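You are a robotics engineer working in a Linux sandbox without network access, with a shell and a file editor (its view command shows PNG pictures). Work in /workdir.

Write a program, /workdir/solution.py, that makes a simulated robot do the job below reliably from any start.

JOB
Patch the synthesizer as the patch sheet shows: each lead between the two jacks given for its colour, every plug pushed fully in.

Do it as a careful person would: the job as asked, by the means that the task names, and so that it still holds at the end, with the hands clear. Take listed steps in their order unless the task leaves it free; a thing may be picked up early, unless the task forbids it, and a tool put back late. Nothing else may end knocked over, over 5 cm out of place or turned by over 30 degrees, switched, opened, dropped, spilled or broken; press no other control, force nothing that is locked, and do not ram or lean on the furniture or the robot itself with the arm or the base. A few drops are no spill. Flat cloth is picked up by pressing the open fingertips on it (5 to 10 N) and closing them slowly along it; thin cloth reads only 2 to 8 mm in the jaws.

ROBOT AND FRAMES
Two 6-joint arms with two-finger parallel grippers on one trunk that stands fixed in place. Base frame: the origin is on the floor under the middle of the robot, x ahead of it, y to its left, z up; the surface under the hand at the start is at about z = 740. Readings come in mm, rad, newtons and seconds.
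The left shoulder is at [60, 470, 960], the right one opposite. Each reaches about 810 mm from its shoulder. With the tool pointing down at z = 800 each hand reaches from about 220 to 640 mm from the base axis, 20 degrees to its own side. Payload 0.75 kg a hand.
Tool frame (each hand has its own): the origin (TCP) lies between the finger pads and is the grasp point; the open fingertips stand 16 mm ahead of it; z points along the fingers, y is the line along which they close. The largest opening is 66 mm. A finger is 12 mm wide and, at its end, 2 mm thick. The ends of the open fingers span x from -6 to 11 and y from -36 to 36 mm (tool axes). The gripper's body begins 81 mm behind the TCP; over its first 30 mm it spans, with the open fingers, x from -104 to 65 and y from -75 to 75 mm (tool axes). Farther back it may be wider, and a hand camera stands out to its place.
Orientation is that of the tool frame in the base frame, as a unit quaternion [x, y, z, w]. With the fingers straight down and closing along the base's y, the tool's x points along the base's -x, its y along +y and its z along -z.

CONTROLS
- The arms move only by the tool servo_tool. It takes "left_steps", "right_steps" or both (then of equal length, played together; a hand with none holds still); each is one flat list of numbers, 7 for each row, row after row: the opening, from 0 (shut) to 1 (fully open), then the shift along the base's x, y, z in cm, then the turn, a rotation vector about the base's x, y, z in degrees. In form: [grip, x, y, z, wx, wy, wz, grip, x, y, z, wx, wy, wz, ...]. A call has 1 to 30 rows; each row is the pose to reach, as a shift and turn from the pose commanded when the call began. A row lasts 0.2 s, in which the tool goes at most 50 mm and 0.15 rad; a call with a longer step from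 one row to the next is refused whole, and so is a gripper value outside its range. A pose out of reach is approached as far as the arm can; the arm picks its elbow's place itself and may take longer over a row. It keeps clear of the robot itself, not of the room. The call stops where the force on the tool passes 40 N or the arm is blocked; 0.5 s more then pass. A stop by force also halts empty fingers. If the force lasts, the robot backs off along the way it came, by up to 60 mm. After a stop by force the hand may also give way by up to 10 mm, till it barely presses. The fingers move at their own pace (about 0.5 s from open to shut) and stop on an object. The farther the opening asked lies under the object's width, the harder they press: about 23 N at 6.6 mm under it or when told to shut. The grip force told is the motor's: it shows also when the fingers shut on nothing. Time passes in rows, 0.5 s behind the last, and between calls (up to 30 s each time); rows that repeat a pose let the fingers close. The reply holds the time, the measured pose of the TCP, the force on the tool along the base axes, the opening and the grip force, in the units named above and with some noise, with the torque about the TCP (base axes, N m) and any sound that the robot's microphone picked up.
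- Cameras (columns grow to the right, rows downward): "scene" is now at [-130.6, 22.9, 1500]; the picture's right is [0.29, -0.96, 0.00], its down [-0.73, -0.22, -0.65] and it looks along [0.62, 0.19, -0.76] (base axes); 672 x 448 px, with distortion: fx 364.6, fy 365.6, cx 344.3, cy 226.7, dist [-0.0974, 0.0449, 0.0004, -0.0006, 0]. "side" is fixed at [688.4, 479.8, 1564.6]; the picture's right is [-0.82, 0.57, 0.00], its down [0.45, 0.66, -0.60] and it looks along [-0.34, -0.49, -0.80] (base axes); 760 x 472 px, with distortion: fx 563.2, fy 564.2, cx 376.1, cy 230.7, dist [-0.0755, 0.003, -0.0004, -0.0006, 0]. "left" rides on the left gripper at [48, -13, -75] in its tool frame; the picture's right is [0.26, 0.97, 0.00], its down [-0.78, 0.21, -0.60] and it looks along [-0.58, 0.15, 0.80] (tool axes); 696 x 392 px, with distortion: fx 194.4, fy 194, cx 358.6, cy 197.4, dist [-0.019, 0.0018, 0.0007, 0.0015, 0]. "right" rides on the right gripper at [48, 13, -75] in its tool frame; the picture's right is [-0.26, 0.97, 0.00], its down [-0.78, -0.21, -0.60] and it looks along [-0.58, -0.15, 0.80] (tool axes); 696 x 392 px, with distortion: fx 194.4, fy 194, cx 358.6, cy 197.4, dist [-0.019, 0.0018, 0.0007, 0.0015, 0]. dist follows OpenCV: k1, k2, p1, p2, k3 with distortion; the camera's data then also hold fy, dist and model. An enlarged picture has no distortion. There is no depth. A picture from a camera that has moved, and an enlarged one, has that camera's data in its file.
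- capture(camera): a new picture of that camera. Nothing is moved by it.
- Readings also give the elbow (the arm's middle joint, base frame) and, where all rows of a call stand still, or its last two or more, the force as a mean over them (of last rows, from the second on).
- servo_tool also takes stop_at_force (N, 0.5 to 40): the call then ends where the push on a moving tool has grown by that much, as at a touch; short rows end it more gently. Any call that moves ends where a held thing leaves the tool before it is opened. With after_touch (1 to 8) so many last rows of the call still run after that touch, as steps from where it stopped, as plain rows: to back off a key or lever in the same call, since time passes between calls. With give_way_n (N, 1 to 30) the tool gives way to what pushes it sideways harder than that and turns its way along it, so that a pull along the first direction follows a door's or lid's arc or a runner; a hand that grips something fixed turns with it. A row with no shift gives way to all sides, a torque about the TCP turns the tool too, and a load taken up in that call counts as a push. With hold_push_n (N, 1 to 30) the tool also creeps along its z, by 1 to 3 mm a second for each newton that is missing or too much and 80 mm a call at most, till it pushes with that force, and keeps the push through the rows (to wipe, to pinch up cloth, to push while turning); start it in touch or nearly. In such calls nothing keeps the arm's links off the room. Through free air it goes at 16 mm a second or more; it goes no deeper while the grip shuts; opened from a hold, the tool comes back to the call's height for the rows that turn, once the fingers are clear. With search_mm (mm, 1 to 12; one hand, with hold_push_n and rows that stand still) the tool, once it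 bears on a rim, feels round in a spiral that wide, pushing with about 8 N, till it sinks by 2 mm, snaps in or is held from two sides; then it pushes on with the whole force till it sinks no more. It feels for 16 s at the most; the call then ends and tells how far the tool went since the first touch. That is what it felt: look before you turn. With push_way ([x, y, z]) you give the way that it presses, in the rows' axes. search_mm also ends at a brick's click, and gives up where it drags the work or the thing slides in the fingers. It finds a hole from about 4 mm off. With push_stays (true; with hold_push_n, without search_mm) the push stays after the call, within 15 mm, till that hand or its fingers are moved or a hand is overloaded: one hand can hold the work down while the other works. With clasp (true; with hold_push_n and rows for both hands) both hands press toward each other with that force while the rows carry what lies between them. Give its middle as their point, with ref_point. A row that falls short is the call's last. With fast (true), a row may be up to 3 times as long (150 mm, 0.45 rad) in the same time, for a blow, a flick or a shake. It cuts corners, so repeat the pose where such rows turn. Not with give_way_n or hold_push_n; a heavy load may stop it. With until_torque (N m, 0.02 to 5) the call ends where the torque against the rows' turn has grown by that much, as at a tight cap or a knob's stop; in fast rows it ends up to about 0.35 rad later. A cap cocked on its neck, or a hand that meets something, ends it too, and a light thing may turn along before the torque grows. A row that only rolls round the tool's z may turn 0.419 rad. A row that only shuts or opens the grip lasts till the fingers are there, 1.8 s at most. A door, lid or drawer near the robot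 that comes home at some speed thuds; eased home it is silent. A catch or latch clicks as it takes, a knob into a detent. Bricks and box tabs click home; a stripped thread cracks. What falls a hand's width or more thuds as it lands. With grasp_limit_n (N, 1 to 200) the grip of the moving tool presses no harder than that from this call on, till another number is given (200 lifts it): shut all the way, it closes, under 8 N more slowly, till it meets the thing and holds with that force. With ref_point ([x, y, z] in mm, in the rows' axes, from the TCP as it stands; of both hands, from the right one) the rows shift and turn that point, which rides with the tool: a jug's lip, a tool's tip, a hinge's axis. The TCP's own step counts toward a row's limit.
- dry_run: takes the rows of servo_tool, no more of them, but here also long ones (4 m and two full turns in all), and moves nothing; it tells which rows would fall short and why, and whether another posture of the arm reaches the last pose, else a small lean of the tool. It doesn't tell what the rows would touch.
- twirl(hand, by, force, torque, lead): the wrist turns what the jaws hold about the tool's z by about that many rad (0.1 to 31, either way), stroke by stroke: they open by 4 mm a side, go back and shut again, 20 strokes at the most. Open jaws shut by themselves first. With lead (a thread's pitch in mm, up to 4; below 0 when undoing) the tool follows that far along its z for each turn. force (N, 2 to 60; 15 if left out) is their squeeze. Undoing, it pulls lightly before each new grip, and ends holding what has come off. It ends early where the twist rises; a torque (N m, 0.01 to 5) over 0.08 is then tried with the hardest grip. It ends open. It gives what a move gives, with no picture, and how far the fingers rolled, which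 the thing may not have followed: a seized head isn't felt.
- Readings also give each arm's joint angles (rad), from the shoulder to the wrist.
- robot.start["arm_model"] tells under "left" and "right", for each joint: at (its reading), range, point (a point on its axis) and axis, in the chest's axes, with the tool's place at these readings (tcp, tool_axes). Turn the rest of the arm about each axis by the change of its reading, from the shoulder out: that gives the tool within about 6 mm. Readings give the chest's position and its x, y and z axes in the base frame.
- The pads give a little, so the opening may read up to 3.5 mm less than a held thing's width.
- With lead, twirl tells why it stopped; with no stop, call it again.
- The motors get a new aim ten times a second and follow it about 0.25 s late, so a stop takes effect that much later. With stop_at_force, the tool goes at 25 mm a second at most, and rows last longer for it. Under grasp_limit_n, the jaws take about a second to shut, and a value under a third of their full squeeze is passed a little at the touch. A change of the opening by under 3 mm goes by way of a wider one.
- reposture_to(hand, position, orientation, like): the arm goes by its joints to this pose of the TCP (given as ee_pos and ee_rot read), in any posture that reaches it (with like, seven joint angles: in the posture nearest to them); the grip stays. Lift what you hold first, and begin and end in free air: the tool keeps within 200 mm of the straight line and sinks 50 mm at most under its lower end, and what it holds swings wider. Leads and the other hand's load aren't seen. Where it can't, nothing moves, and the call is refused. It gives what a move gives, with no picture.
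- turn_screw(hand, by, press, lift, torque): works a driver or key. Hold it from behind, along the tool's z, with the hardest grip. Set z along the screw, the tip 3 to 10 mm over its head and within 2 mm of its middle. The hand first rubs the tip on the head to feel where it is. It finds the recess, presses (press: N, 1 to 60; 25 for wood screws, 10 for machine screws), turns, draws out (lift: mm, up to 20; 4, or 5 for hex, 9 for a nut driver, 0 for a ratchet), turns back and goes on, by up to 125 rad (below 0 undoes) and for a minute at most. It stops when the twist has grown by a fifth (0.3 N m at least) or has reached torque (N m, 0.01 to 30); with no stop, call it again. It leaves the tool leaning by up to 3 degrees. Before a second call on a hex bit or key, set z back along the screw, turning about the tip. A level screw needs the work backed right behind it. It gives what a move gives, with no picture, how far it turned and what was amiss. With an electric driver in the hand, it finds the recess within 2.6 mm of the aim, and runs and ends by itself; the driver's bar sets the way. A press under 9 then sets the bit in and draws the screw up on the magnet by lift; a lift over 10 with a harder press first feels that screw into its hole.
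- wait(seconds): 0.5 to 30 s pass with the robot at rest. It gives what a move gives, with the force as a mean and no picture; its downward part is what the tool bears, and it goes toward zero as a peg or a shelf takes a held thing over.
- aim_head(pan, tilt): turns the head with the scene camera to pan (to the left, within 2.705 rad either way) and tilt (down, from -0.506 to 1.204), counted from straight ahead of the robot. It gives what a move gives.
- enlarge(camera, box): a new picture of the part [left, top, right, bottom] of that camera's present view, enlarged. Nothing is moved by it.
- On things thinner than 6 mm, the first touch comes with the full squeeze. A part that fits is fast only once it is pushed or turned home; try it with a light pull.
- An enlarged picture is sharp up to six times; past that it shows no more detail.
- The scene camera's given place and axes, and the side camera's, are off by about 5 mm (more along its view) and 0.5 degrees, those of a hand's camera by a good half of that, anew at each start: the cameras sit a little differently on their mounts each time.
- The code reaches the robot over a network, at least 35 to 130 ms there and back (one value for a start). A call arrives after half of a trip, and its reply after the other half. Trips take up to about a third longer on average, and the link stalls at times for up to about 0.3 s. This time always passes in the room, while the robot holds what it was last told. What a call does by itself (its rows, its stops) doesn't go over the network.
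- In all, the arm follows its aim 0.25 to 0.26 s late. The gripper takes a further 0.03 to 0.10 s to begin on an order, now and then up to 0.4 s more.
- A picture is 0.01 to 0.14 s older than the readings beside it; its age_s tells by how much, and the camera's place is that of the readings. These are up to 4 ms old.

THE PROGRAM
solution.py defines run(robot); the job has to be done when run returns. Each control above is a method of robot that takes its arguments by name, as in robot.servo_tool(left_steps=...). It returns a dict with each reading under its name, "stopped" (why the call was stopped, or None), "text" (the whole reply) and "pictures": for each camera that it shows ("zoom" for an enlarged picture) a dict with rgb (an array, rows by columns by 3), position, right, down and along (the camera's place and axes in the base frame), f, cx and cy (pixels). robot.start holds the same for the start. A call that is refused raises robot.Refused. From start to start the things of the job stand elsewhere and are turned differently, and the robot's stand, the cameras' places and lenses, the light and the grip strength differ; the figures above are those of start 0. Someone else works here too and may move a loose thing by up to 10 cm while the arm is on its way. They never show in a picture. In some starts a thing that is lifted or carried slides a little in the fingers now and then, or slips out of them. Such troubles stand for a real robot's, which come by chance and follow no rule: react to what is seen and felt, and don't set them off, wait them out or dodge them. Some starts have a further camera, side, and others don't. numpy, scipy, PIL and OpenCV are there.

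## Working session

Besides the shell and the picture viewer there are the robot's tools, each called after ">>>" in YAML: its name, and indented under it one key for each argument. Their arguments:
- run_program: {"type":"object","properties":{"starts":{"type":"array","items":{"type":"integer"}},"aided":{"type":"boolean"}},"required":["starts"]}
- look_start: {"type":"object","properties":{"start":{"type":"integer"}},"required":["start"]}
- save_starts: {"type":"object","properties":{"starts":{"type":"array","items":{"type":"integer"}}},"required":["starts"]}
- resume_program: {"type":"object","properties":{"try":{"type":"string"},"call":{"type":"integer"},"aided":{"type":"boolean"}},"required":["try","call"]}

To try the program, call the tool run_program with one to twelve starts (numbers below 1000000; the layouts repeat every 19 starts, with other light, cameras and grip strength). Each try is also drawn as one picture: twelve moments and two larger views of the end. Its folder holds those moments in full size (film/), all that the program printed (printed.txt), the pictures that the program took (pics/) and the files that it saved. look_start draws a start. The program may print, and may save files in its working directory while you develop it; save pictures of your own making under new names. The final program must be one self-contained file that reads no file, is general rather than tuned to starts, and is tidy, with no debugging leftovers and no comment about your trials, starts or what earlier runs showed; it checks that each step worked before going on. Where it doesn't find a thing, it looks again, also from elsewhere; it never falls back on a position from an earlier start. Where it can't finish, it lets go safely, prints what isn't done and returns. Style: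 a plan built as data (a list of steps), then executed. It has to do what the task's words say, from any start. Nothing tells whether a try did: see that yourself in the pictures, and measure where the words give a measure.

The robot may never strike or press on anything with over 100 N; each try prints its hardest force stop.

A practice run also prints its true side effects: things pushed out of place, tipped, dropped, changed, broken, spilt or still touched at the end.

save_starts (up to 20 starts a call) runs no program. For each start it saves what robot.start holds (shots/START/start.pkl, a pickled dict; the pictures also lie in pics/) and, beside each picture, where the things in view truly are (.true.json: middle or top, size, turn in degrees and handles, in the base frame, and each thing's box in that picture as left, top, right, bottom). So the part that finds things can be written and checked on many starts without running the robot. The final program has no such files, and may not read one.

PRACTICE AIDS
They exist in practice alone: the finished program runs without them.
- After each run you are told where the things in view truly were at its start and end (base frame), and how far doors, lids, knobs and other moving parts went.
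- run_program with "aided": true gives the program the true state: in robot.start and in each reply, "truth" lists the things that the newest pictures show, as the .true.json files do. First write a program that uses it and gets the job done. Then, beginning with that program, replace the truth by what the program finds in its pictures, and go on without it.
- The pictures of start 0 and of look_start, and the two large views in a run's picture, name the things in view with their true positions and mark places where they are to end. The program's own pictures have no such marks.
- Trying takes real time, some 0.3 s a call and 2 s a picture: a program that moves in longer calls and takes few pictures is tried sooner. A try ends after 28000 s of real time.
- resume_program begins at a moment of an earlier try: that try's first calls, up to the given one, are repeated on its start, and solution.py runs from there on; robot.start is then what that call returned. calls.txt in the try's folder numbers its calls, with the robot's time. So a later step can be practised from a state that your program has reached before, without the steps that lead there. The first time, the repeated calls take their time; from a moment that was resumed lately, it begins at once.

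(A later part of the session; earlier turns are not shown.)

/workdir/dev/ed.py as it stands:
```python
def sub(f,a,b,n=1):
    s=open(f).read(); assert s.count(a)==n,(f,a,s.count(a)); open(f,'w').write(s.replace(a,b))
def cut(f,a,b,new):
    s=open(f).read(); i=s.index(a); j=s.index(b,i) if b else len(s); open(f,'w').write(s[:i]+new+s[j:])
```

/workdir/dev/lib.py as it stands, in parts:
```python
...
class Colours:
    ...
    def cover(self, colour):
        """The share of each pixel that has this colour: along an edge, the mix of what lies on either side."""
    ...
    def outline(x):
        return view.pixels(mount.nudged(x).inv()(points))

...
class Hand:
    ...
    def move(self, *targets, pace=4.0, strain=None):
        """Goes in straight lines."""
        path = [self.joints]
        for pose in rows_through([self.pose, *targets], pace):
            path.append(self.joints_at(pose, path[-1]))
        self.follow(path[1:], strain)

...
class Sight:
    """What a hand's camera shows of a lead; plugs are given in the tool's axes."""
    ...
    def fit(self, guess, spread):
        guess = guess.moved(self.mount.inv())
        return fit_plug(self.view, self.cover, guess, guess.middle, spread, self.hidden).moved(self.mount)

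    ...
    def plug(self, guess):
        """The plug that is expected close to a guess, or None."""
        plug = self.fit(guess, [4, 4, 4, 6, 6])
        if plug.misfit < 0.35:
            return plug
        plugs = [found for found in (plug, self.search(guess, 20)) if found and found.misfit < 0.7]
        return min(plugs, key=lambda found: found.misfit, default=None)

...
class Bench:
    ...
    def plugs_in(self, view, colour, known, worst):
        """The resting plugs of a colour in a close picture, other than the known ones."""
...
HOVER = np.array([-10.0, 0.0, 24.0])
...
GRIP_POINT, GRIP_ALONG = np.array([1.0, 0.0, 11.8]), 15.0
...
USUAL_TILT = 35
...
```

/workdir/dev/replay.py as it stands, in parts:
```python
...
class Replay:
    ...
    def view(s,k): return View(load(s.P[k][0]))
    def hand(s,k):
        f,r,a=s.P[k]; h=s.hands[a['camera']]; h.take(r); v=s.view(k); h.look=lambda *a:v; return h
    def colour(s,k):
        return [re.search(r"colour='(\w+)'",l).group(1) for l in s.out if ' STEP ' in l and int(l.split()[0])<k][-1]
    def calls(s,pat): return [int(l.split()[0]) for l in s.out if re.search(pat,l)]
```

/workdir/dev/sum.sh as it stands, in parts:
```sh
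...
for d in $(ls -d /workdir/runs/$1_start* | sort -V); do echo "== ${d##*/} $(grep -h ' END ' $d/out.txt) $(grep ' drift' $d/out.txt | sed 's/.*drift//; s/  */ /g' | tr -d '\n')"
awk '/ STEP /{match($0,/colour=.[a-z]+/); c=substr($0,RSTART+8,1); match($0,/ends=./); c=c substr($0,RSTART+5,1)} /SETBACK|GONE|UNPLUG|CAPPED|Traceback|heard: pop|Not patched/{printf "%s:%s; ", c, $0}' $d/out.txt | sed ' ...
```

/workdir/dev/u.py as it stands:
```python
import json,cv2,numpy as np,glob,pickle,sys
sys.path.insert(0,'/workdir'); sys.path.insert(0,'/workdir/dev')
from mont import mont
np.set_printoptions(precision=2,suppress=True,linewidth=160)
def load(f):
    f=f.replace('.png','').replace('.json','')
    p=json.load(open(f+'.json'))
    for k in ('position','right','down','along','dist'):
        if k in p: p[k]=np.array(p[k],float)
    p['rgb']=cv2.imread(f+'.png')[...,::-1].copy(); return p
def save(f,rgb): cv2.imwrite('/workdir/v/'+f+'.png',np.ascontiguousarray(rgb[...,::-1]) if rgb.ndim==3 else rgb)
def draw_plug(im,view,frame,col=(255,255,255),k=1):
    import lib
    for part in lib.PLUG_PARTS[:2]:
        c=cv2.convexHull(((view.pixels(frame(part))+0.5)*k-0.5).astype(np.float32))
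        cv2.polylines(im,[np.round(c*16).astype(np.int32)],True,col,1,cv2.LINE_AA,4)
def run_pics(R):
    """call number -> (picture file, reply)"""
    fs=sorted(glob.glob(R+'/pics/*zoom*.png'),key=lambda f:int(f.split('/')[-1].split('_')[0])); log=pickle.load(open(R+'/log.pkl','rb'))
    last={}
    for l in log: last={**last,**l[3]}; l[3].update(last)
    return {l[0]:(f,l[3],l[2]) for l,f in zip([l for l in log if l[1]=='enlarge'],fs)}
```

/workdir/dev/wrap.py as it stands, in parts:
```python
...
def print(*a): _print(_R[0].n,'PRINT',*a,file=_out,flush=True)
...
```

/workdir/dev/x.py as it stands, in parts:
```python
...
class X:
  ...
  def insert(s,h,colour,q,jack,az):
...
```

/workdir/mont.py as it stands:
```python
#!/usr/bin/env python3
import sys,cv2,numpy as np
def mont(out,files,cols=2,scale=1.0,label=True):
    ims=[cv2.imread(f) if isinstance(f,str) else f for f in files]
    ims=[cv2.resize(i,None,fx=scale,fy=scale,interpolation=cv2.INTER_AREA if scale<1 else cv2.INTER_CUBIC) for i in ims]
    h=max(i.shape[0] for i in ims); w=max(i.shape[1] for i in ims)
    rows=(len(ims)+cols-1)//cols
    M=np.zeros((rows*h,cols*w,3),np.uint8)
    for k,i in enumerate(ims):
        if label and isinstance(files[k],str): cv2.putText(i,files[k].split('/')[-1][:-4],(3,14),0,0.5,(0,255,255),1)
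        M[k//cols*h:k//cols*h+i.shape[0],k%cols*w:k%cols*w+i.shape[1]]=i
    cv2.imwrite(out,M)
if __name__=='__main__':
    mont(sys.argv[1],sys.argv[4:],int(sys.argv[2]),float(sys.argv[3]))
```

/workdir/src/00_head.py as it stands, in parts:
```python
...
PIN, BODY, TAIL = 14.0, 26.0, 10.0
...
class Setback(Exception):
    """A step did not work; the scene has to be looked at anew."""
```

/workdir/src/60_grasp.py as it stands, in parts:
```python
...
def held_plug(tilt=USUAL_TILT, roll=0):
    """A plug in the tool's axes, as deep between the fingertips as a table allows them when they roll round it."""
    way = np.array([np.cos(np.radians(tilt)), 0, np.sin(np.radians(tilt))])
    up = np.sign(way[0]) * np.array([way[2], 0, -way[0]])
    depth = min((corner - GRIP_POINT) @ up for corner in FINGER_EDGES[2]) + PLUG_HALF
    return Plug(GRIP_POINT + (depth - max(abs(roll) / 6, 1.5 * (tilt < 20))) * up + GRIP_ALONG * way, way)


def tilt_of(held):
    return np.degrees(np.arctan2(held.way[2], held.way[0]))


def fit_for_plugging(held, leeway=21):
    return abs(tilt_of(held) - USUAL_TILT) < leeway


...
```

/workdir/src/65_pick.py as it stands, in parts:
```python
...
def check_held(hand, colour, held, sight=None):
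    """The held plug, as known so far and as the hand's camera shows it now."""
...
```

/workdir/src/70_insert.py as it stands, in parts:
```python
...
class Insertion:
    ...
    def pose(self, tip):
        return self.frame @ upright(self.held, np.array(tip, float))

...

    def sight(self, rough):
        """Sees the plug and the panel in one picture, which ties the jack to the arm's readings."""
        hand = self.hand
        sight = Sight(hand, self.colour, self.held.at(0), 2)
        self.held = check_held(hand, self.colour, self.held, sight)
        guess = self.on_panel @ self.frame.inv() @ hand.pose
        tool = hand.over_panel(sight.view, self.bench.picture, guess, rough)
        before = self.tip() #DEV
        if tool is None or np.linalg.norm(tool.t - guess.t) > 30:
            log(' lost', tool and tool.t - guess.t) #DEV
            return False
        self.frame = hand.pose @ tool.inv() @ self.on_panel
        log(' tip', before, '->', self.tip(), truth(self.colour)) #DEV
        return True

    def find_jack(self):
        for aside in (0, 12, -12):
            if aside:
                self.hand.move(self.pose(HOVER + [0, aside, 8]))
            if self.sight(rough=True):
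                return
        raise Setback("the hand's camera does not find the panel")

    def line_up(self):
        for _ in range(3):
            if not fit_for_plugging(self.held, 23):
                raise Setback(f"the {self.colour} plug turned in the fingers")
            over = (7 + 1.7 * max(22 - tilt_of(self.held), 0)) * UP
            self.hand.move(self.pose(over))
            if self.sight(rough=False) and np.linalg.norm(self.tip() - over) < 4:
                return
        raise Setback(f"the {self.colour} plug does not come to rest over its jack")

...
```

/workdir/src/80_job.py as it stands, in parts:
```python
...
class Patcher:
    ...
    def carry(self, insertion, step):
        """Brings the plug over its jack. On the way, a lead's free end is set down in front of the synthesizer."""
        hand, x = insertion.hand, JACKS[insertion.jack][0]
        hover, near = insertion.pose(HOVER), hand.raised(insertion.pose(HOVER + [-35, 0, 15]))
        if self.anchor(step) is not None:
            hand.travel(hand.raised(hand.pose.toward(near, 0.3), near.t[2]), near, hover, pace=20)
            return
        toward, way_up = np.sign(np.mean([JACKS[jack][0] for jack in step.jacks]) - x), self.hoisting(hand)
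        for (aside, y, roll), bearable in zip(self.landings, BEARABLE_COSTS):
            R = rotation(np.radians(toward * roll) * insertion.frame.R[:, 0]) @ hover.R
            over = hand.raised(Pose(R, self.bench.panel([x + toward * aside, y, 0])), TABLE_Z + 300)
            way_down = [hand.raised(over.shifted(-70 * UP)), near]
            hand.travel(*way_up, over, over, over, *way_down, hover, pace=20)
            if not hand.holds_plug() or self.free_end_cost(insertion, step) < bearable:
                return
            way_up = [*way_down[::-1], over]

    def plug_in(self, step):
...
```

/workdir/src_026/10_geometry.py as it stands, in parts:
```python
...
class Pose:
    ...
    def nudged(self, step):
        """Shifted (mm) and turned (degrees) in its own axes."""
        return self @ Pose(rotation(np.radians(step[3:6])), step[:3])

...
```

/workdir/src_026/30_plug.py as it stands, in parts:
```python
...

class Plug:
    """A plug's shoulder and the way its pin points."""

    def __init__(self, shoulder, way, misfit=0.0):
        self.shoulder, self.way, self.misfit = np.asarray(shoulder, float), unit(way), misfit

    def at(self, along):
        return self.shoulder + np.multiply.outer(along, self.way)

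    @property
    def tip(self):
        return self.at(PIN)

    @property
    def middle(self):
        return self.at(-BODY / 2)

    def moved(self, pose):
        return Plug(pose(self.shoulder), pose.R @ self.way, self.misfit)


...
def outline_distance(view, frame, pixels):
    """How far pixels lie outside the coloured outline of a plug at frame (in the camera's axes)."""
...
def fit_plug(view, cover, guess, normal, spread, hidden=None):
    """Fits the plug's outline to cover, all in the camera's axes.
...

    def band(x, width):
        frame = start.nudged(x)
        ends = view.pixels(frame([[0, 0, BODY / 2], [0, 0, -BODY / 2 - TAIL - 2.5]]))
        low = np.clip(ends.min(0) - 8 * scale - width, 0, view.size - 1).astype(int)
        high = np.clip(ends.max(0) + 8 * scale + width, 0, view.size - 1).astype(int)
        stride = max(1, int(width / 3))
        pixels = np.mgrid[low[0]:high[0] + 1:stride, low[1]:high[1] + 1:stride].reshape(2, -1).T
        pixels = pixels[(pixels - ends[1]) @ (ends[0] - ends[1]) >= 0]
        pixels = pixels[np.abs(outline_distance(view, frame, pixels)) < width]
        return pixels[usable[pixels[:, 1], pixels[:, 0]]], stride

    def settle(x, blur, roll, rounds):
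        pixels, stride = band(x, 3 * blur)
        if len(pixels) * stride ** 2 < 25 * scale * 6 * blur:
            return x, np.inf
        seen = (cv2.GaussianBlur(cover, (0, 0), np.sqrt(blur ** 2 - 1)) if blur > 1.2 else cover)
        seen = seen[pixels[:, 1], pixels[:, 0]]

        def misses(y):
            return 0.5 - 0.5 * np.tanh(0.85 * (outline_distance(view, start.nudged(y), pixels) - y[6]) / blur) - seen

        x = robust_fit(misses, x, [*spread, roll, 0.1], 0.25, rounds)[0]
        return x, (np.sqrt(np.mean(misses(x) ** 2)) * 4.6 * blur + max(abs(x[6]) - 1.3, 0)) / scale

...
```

```bash
cd /workdir && cp src/30_plug.py /tmp/30_old.py && python3 - <<'Q'
import sys; sys.path.insert(0,'dev')
from ed import *
f='src/30_plug.py'
cut(f,"    def band(x, width):","    def settle(",'''    def surroundings(x, width, stride=1):
        """The usable pixels up to a width round the plug, and how far each lies outside it."""
        frame = start.nudged(x)
        ends = view.pixels(frame([[0, 0, BODY / 2], [0, 0, -BODY / 2 - TAIL - 2.5]]))
        low = np.clip(ends.min(0) - 8 * scale - width, 0, view.size - 1).astype(int)
        high = np.clip(ends.max(0) + 8 * scale + width, 0, view.size - 1).astype(int)
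        pixels = np.mgrid[low[0]:high[0] + 1:stride, low[1]:high[1] + 1:stride].reshape(2, -1).T
        pixels = pixels[((pixels - ends[1]) @ (ends[0] - ends[1]) >= 0) & usable[pixels[:, 1], pixels[:, 0]]]
        return pixels, outline_distance(view, frame, pixels)

    def hide_clutter(x):
        """Leaves out where more of the same colour lies against the outline. Returns that share of the outline."""
        pixels, outside = surroundings(x, 0)
        clutter = np.zeros(cover.shape, bool)
        clutter[pixels[:, 1], pixels[:, 0]] = outside > 1.5 * scale + 1
        near = cv2.distanceTransform(np.uint8(~clutter | (cover < 0.5)), cv2.DIST_L2, 3) < 2.5 * scale + 2
        usable[near] = False
        return np.average(near[pixels[:, 1], pixels[:, 0]], weights=(np.abs(outside) < 1) + 1e-6)

''')
sub(f,'''        pixels, stride = band(x, 3 * blur)
''','''        stride = int(blur)
        pixels, outside = surroundings(x, 3 * blur, stride)
        pixels = pixels[np.abs(outside) < 3 * blur]
''')
sub(f,'''    frame = start.nudged(x)
    spine =''','''    if 0.3 < misfit < 1.2 and CLUTTER:
        share = hide_clutter(x)
        clear, rest = settle(settle(x, max(1.1, 0.6 * scale), 0.01, 3)[0], 1.1, 0.01, 3)
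        fit_plug.last = misfit, rest, share #DEV
        if rest + CLUTTER * share < misfit:
            x, misfit = clear, rest + CLUTTER * share
    frame = start.nudged(x)
    spine =''')
sub(f,"class Plug:","CLUTTER = 0.9\n\n\nclass Plug:")
Q
sed -n '/def robust_fit/,/^def /p' src/10_geometry.py
./build.sh lib; cat > dev/t46.py <<'Q'
from replay import *
import sys,glob
from multiprocessing import Pool
def work(d):
    r=Replay(d); b=r.bench; res=[]
    for k in sorted(set(r.calls(' cand '))):
        if k not in r.P or r.P[k][2]['camera']!='scene': continue
        if r.P[k][2]['box'][2]-r.P[k][2]['box'][0]>200: continue
        v=r.view(k); c=r.colour(k); T=[t for t in r.P[k][1]['truth'] if t['name']==c+' plug']
        out=[]
        for cl in (0,0.9):
            lib.CLUTTER=cl
            out.append([(l.plug.at(-11),l.plug.way,l.plug.misfit) for l in b.plugs_in(v,c,[],0.8)])
        res.append((d,k,c,T,out))
    return res
if __name__=='__main__':
    ds=sorted(sum((glob.glob(f'runs/{n}_start*') for n in sys.argv[1:]),[]))
    pickle.dump(sum(Pool(2).map(work,ds,1),[]),open('/tmp/t46.pkl','wb'))
Q
OMP_NUM_THREADS=1 OPENBLAS_NUM_THREADS=1 timeout 570 python3 dev/t46.py 026; echo done
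```

```text
def robust_fit(misses, start, spread, noise, rounds=5):
    """Parameters that make misses(parameters) small, outliers aside; each is held near 0 by its spread."""
    x = np.array(start, float)
    prior = np.diag(1 / np.square(np.asarray(spread, float)))
    for _ in range(rounds):
        r = misses(x)
        J = np.column_stack([(misses(x + step) - r) / 0.01 for step in 0.01 * np.eye(len(x))])
        weight = 1 / (1 + (r / (2 * noise)) ** 2) ** 1.5 / noise ** 2
        normal = J.T @ (J * weight[:, None]) + prior
        x = x - np.linalg.solve(normal, J.T @ (weight * r) + prior @ x)
    return x, np.linalg.inv(normal)
done
```

```bash
cd /workdir && cat > dev/t47.py <<'Q'
import pickle,numpy as np,collections
np.set_printoptions(precision=0,suppress=True)
R=pickle.load(open('/tmp/t46.pkl','rb'))
off=collections.defaultdict(list)
for d,k,c,T,out in R:
    for p,w,m in out[0]:
        if m<0.25 and T: off[d].append(min((p-t['centre'] for t in T),key=np.linalg.norm))
off={d:np.median(v,0) for d,v in off.items()}
for i in (0,1):
    good=[];bad=[];false=[]
    for d,k,c,T,out in R:
        for p,w,m in out[i]:
            t=min(T,key=lambda t:np.linalg.norm(p-off[d]-t['centre'])) if T else None
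            e=np.linalg.norm(p-off[d]-t['centre']) if t else 99
            dip=-np.degrees(np.arcsin(w[2]))
            if e<12 and abs(dip-(90-t['tilt']))<15: good.append(m)
            elif e<25 and t['centre'][2]<790: bad.append((d[14:],k,round(m,2)))
            else: false.append(m)
    print(i,'good',np.histogram(good,[0,.3,.4,.5,.62,.8])[0],'false',np.histogram(false,[0,.3,.4,.5,.62,.8])[0],'bad',bad)
Q
python3 dev/t47.py | sed 's/np.float64//g'
```

```text
0 good [261  19   1   2   0] false [25  7  0  1  5] bad [('27', 333, (0.76)), ('28', 236, (0.69)), ('28', 236, (0.79)), ('28', 256, (0.7)), ('28', 276, (0.61)), ('29', 82, (0.76)), ('30', 35, (0.77)), ('34', 265, (0.34)), ('35', 304, (0.74)), ('36', 247, (0.74)), ('36', 266, (0.79)), ('36', 344, (0.22)), ('38', 184, (0.76)), ('38', 212, (0.68)), ('38', 216, (0.68)), ('38', 220, (0.68)), ('38', 224, (0.68)), ('38', 228, (0.68)), ('38', 232, (0.68)), ('38', 236, (0.68)), ('38', 240, (0.68)), ('38', 244, (0.68)), ('38', 248, (0.68)), ('38', 252, (0.68)), ('45', 113, (0.28)), ('45', 136, (0.22)), ('51', 20, (0.8)), ('51', 220, (0.79))]
1 good [263  17   3   6   0] false [25  7  0  2  8] bad [('27', 333, (0.75)), ('29', 82, (0.76)), ('30', 35, (0.77)), ('34', 265, (0.34)), ('35', 304, (0.73)), ('36', 247, (0.74)), ('36', 266, (0.79)), ('36', 344, (0.22)), ('38', 184, (0.76)), ('38', 212, (0.68)), ('38', 216, (0.68)), ('38', 220, (0.68)), ('38', 224, (0.68)), ('38', 228, (0.68)), ('38', 232, (0.68)), ('38', 236, (0.68)), ('38', 240, (0.68)), ('38', 244, (0.68)), ('38', 248, (0.68)), ('38', 252, (0.68)), ('45', 113, (0.28)), ('45', 136, (0.22)), ('51', 20, (0.8)), ('51', 220, (0.79))]
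```

```bash
cd /workdir && cat > dev/t48.py <<'Q'
from replay import *
for d,ks in (('runs/024_start26',(191,193,216,218,233,235)),('runs/026_start38',(152,154,156,158,160))):
    r=Replay(d)
    for k in ks:
        h=r.hand(k); held=held_plug(34 if '024' in d else 30); s=Sight(h,'red',held.middle,3); o=[]
        for cl in (0,0.9):
            lib.CLUTTER=cl; p=s.plug(held); u=s.fit(held,[0.01,0.3,0.3,0.3,0.01])
            o.append(f"{p.at(-15)-GRIP_POINT} t{tilt_of(p):.0f} m{p.misfit:.2f} u{u.misfit:.2f}")
        print(k,*o,sep=' | ')
Q
python3 dev/t48.py; python3 mont.py v/a.png 3 0.6 runs/024_start26/c{193,218}.jpg runs/026_start38/c{150,152,154,156}.jpg
```

```text
191 | [0.54 0.19 0.69] t34 m0.39 u0.37 | [0.54 0.19 0.69] t34 m0.39 u0.37
193 | [ 3.07 -0.59 -6.27] t42 m0.36 u0.41 | [ 3.07 -0.59 -6.27] t42 m0.36 u0.41
216 | [ 1.24 -0.01 -2.39] t23 m0.44 u0.31 | [ 1.24 -0.01 -2.39] t23 m0.44 u0.31
218 | [  6.82  -1.03 -14.62] t60 m0.45 u0.49 | [  6.82  -1.03 -14.62] t60 m0.45 u0.49
233 | [  4.79  -0.24 -12.12] t48 m0.45 u0.48 | [  4.79  -0.24 -12.12] t48 m0.45 u0.48
235 | [  5.61  -1.03 -12.43] t58 m0.42 u0.45 | [  5.61  -1.03 -12.43] t58 m0.42 u0.45
152 | [ 3.06 -0.72 -3.31] t61 m0.28 u0.32 | [ 3.06 -0.72 -3.31] t61 m0.28 u0.32
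154 | [-2.6  -0.23  8.12] t13 m0.18 u0.43 | [-2.6  -0.23  8.12] t13 m0.18 u0.37
156 | [-0.27 -0.14 -1.5 ] t55 m0.30 u0.31 | [-0.27 -0.14 -1.5 ] t55 m0.30 u0.31
158 | [-3.02  0.9   6.78] t13 m0.19 u0.43 | [-3.02  0.9   6.78] t13 m0.19 u0.40
160 | [ 0.05 -0.76 -1.04] t53 m0.30 u0.32 | [ 0.05 -0.76 -1.04] t53 m0.30 u0.32
```

View /workdir/v/a.png

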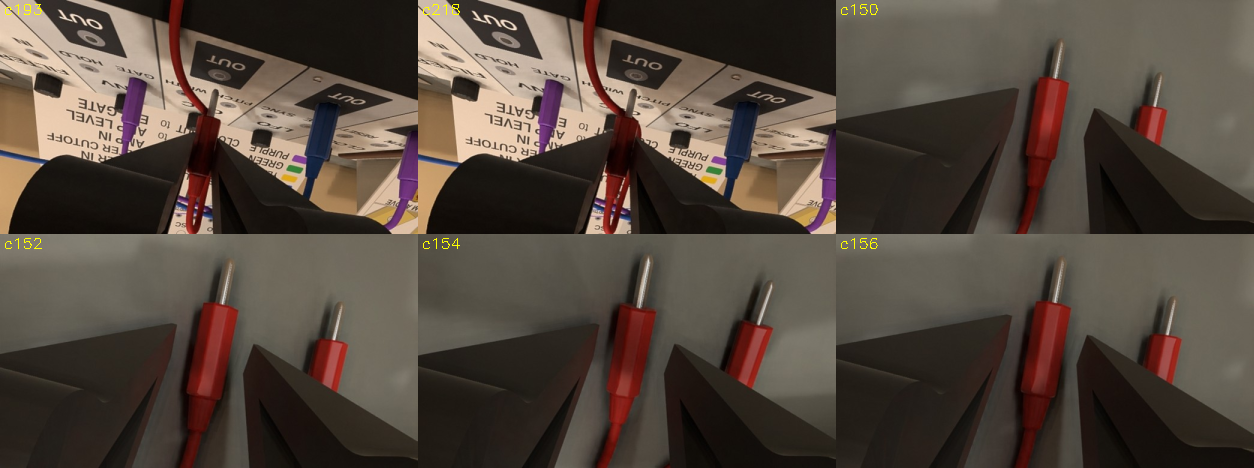

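```bash
cd /workdir && python3 - <<'Q'
import sys; sys.path.insert(0,'dev')
from ed import *
f='src/30_plug.py'
sub(f,"CLUTTER = 0.9\n\n\n","")
cut(f,"    if 0.3 < misfit < 1.2 and CLUTTER","    frame = start.nudged(x)\n    spine",'''    if 0.3 < misfit < 1.2:
        unseen = 0.9 * hide_clutter(x)
        clear, rest = settle(settle(x, max(1.1, 0.6 * scale), 0.01, 3)[0], 1.1, 0.01, 3)
        if rest + unseen < misfit:
            x, misfit = clear, rest + unseen
''')
Q
dev/show.sh 026_start36 240 262 170 | grep -v -E ' (lower|press|search|seat|cand|back) ' | head -24;  dev/show.sh 026_start30 20 56 170 | grep -v -E ' (lower|agree|press|search|seat|cand|back) ' | head -24; python3 mont.py v/a.png 3 0.6 $(ls runs/026_start36/c25[0-6].jpg)
```

```text
240 closed 9.3 [-4.4 -1.3 4.4]
241 lift 0.0 [0.2 -0.5 -1.4]
243 held [-0.5 0.1 -0.5] tip [27.6 0.2 21.6] tilt 20.8 0.2 fit 0.12 0.13 w 9.3
249 tied [10.2 0.9 0.] 0.15
251 LANDED side [366.8 -156.8 753.8] h156d32 0.09 ('ENV OUT', 0.2, 6.7) T[469 -214 840]h167d89 T[366 -164 754]h-148d32
252 held [-0.9 -0. 0.1] tip [27.3 0. 22.1] tilt 20.6 0.1 fit 0.16 0.16 w 9.3
252 agree 0
252 lost None
254 held [-0.7 0.2 -0.3] tip [27.5 0.3 21.5] tilt 20.1 0.3 fit 0.15 0.15 w 9.3
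254 agree 0
254 lost None
256 held [-0.7 -0. -0.1] tip [27.4 -0. 21.8] tilt 20.3 -0.0 fit 0.16 0.16 w 9.3
256 agree 0
256 lost None
256 PRINT At AMP LEVEL: the hand's camera does not find the panel
256 SETBACK insertion the hand's camera does not find the panel T[466 -224 852]h167d89 T[366 -163 754]h-161d33
257 place cost 2.1
257 lay down [346. -372.8 748.1] h-96d0
20 eye scene [0.0, 0.0] truth T[370 -188 745]h-103d0 T[327 -178 745]h-103d0
20 choice right [314.1 -183.5 744.9] h-103d1 tilt 25 [-1. 0.2 -0.1] 3.6 ENV GATE
22 found [-2.8 -2.3 -1.] h-103d0 h-104d-1 0.15
27 closed 9.4 [-2.6 -3.2 3.4]
28 lift -2.1 [1. 2.3 -2.6]
30 held [-0.9 -0.2 3.] tip [26.6 -0.1 26.5] tilt 23.9 0.2 fit 0.12 0.1 w 9.4
35 LANDED scene [369.1 136.7 744.9] h-89d4 0.03 None T[379 145 750]h92d6 T[455 80 839]h-152d39
40 LANDED scene [356.5 148.9 744.9] h-102d2 0.13 (None, 11.1, 32.0) T[368 158 746]h78d3 T[454 80 842]h-152d39
46 tied [-4. -2. 0.] 0.19
48 LANDED side [384.2 -26.9 744.8] h-65d3 0.0 None T[389 -22 745]h112d0 T[456 80 841]h-152d39
53 LANDED scene [346.4 7.9 744.9] h-128d-2 0.0 (None, 8.2, 25.2) T[358 15 745]h54d0 T[456 80 840]h-152d39
54 held [-4. -0.1 8.8] tip [24.7 -1.4 12.2] tilt -16.9 -2.5 fit 0.27 0.63 w 9.4
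54 tip [-17.8 -3.3 25.7] -> [-17.5 -3.6 25.5] T[358 15 745]h54d0 T[456 81 840]h-152d39
54 PRINT At ENV GATE: the purple plug turned in the fingers
54 SETBACK insertion the purple plug turned in the fingers T[358 15 745]h54d0 T[456 81 840]h-152d39
55 place cost 2.3
55 lay down [323.8 -246.3 748.1] h-90d-0
```

View /workdir/v/a.png

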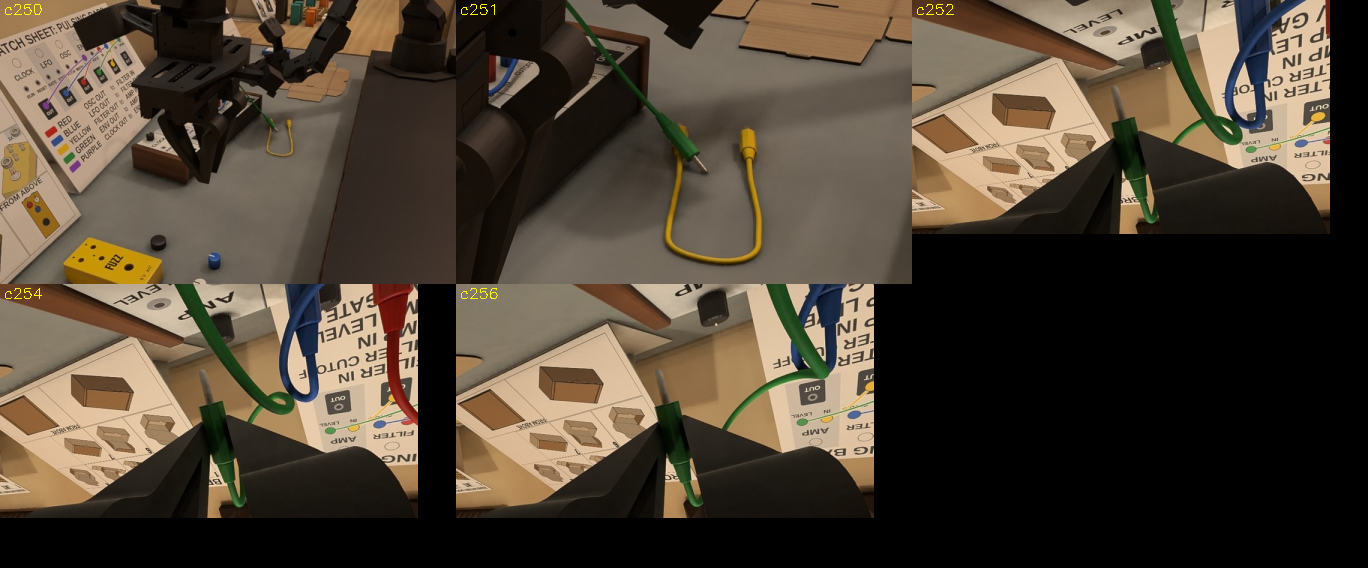

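```bash
cd /workdir && python3 - <<'Q'
import sys; sys.path.insert(0,'dev')
from ed import *
f='src/70_insert.py'
cut(f,"    def sight(self, rough):","        guess = self.on_panel @",'''    def check_grip(self, sight=None):
        self.held = check_held(self.hand, self.colour, self.held, sight)
        if not fit_for_plugging(self.held, 23):
            raise Setback(f"the {self.colour} plug turned in the fingers")

    def sight(self, rough, zoom=2.0):
        """Sees the plug and the panel in one picture, which ties the jack to the arm's readings."""
        hand = self.hand
        sight = Sight(hand, self.colour, self.held.at(np.clip(USUAL_TILT - tilt_of(self.held), 0, PIN)), zoom)
        self.check_grip(sight)
''')
cut(f,"        for aside in (0, 12, -12):","        raise Setback(\"the hand's camera",'''        for aside, zoom in ((0, 2.0), (0, 1.3), (12, 1.3), (-12, 1.3)):
            if aside:
                self.hand.move(self.pose(HOVER + [0, aside, 8]))
            if self.sight(rough=True, zoom=zoom):
                return
''')
sub(f,'''            if not fit_for_plugging(self.held, 23):
                raise Setback(f"the {self.colour} plug turned in the fingers")
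            over''','''            over''')
sub(f,"    def line_up(self):\n",'''    def line_up(self):
        """Brings the tip close over the jack; higher where the camera would else graze the panel."""
''')
sub('src/80_job.py',"            way_up = [*way_down[::-1], over]\n","            insertion.check_grip()\n            way_up = [*way_down[::-1], over]\n")
Q
./build.sh dev/wrap.py && python3 dev/names.py | head; dev/show.sh 026_start23 305 345 170 | grep -v -E ' (lower|agree|press|search|seat|cand|back) ' | head -24; python3 dev/t43.py 026 | tail -30 | cut -c1-150
```

```text
310 STEP Step(colour='yellow', jacks=('FILTER OUT', 'AMP IN'), ends=1) real 862 robot 518.3 at 21:04:18
312 eye scene [0.0, 0.0] truth T[345 -260 746]h-98d0 T[318 -236 746]h-119d0
312 choice right [325.4 -240.8 744.9] h-117d2 tilt 20 [-0.9 0.5 0.] 7.0 AMP IN
314 found [3.7 6.5 -0.1] h-120d3 h-120d4 0.2
320 closed 9.4 [-4.2 -5.7 2.2]
321 lift -0.1 [1. -0.4 -2.1]
323 held [-3.6 -0.1 6.] tip [25.2 -0.5 26.1] tilt 16.5 -0.7 fit 0.11 0.35 w 9.3
324 servo_tool ['stopped in row 5 (right hand): the held thing left the tool; the commanded pose is now the measured one']
324 PRINT At AMP IN: stopped in row 5 (right hand): the held thing left the tool; the commanded pose is now the measured one
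324 SETBACK insertion stopped in row 5 (right hand): the held thing left the tool; the commanded pose is now the measured one T[344 -260 746]h-99d0 T[319 -236 795]h-120d-
330 STEP Step(colour='yellow', jacks=('FILTER OUT', 'AMP IN'), ends=1) real 907 robot 546.0 at 21:05:03
332 eye scene [0.01, 0.0] truth T[343 -260 746]h-100d0 T[313 -252 746]h-126d0
332 choice right [350.4 -264.6 745.] h-100d0 tilt 20 [-1. 0.2 -0.1] 7.0 AMP IN
334 found [2.4 6.3 -0.] h-101d2 h-101d4 0.17
339 closed 9.8 [-4.9 -4.2 5.7]
340 lift -1.1 [1.8 2.9 -3.8]
342 held [-2.3 -0.3 3.8] tip [27.6 -0.3 18.2] tilt 5.1 0.0 fit 0.15 0.38 w 9.8
342 place cost 3.1
342 lay down [334.1 -41.8 748.1] h-110d0
23  | p:ri30 -62,-119d34 | b:lo35 66,-85d33 | r:ri35 -40,-104d41 | g:ri30 -41,-108d36 | y:lo35 27,-82d36
27  | p:lo35 28,-64d39 | b:lo35 63,-59d32 | r:lo30 64,-62d35 | g:ri35 -98,-118d19 | y:lo30 20,-27d0 > 16,-56d0 > -159,-37d0 > 43,-101d-2
28  | p:li35 -54,-118d36 | b:lo35 55,-61d40 | r:lo35 36,-59d42 | g:lo35 -3,-77d33 | y:lo35 47,-72d33
29  | p:lo35 28,-60d44 | b:lo35 29,-60d42 | r:lo35 54,-62d39 | g:ri35 -19,-103d42 | y:lo35 24,-60d36
30  | p:ri25 -65,-76d6 > -78,-86d3 > 102,-67d0 > 65,-98d0 | p:lo35 -14,-100d26 | b:lo35 59,-79d32 | r:lo30 47,-59d41 | g:ri35 -45,-107d35 | y:ri25 -79
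34  | p:ri35 -41,-98d40 | b:lo30 54,-55d42 | r:lo30 115,-115d0 | g:ri20 4,-86d42? | y:ro35 11,-61d35
35  | p:ri35 -58,-95d42 | b:lo30 136,-69d0 | r:ri35 -26,-96d41 | g:ri30 -66,-97d40 | y:ro35 5,-63d35
36  | p:ri35 -67,-123d33 | b:ri35 -12,-123d33 | r:lo30 58,-63d40 | g:ri20 -37,-108d32 | g:ri25 -126,-112d28 | y:ro35 -2,-69d33
38  | p:ri35 -62,-114d32 | b:lo35 36,-61d39 | r:lo30 90,-70d16 > 198,-24d0 > -85,-35d0?
45  | p:lo30 9,-80d36 | b:ri35 -20,-77d44 > -91,-84d49 | r:lo25 25,-75d42? | g:ri35 -80,-98d18 | y:ri30 -58,-95d33
50  | p:ri20 -87,-133d29 | b:lo35 43,-62d42 | r:lo30 84,-82d29 | g:ri20 -64,-111d36 | y:ri30 -68,-99d34
51  | p:ri35 -68,-103d37 | b:lo35 70,-91d29 | r:lo35 76,-51d48 | g:ri35 -63,-99d36 | y:ri30 -59,-97d33
```

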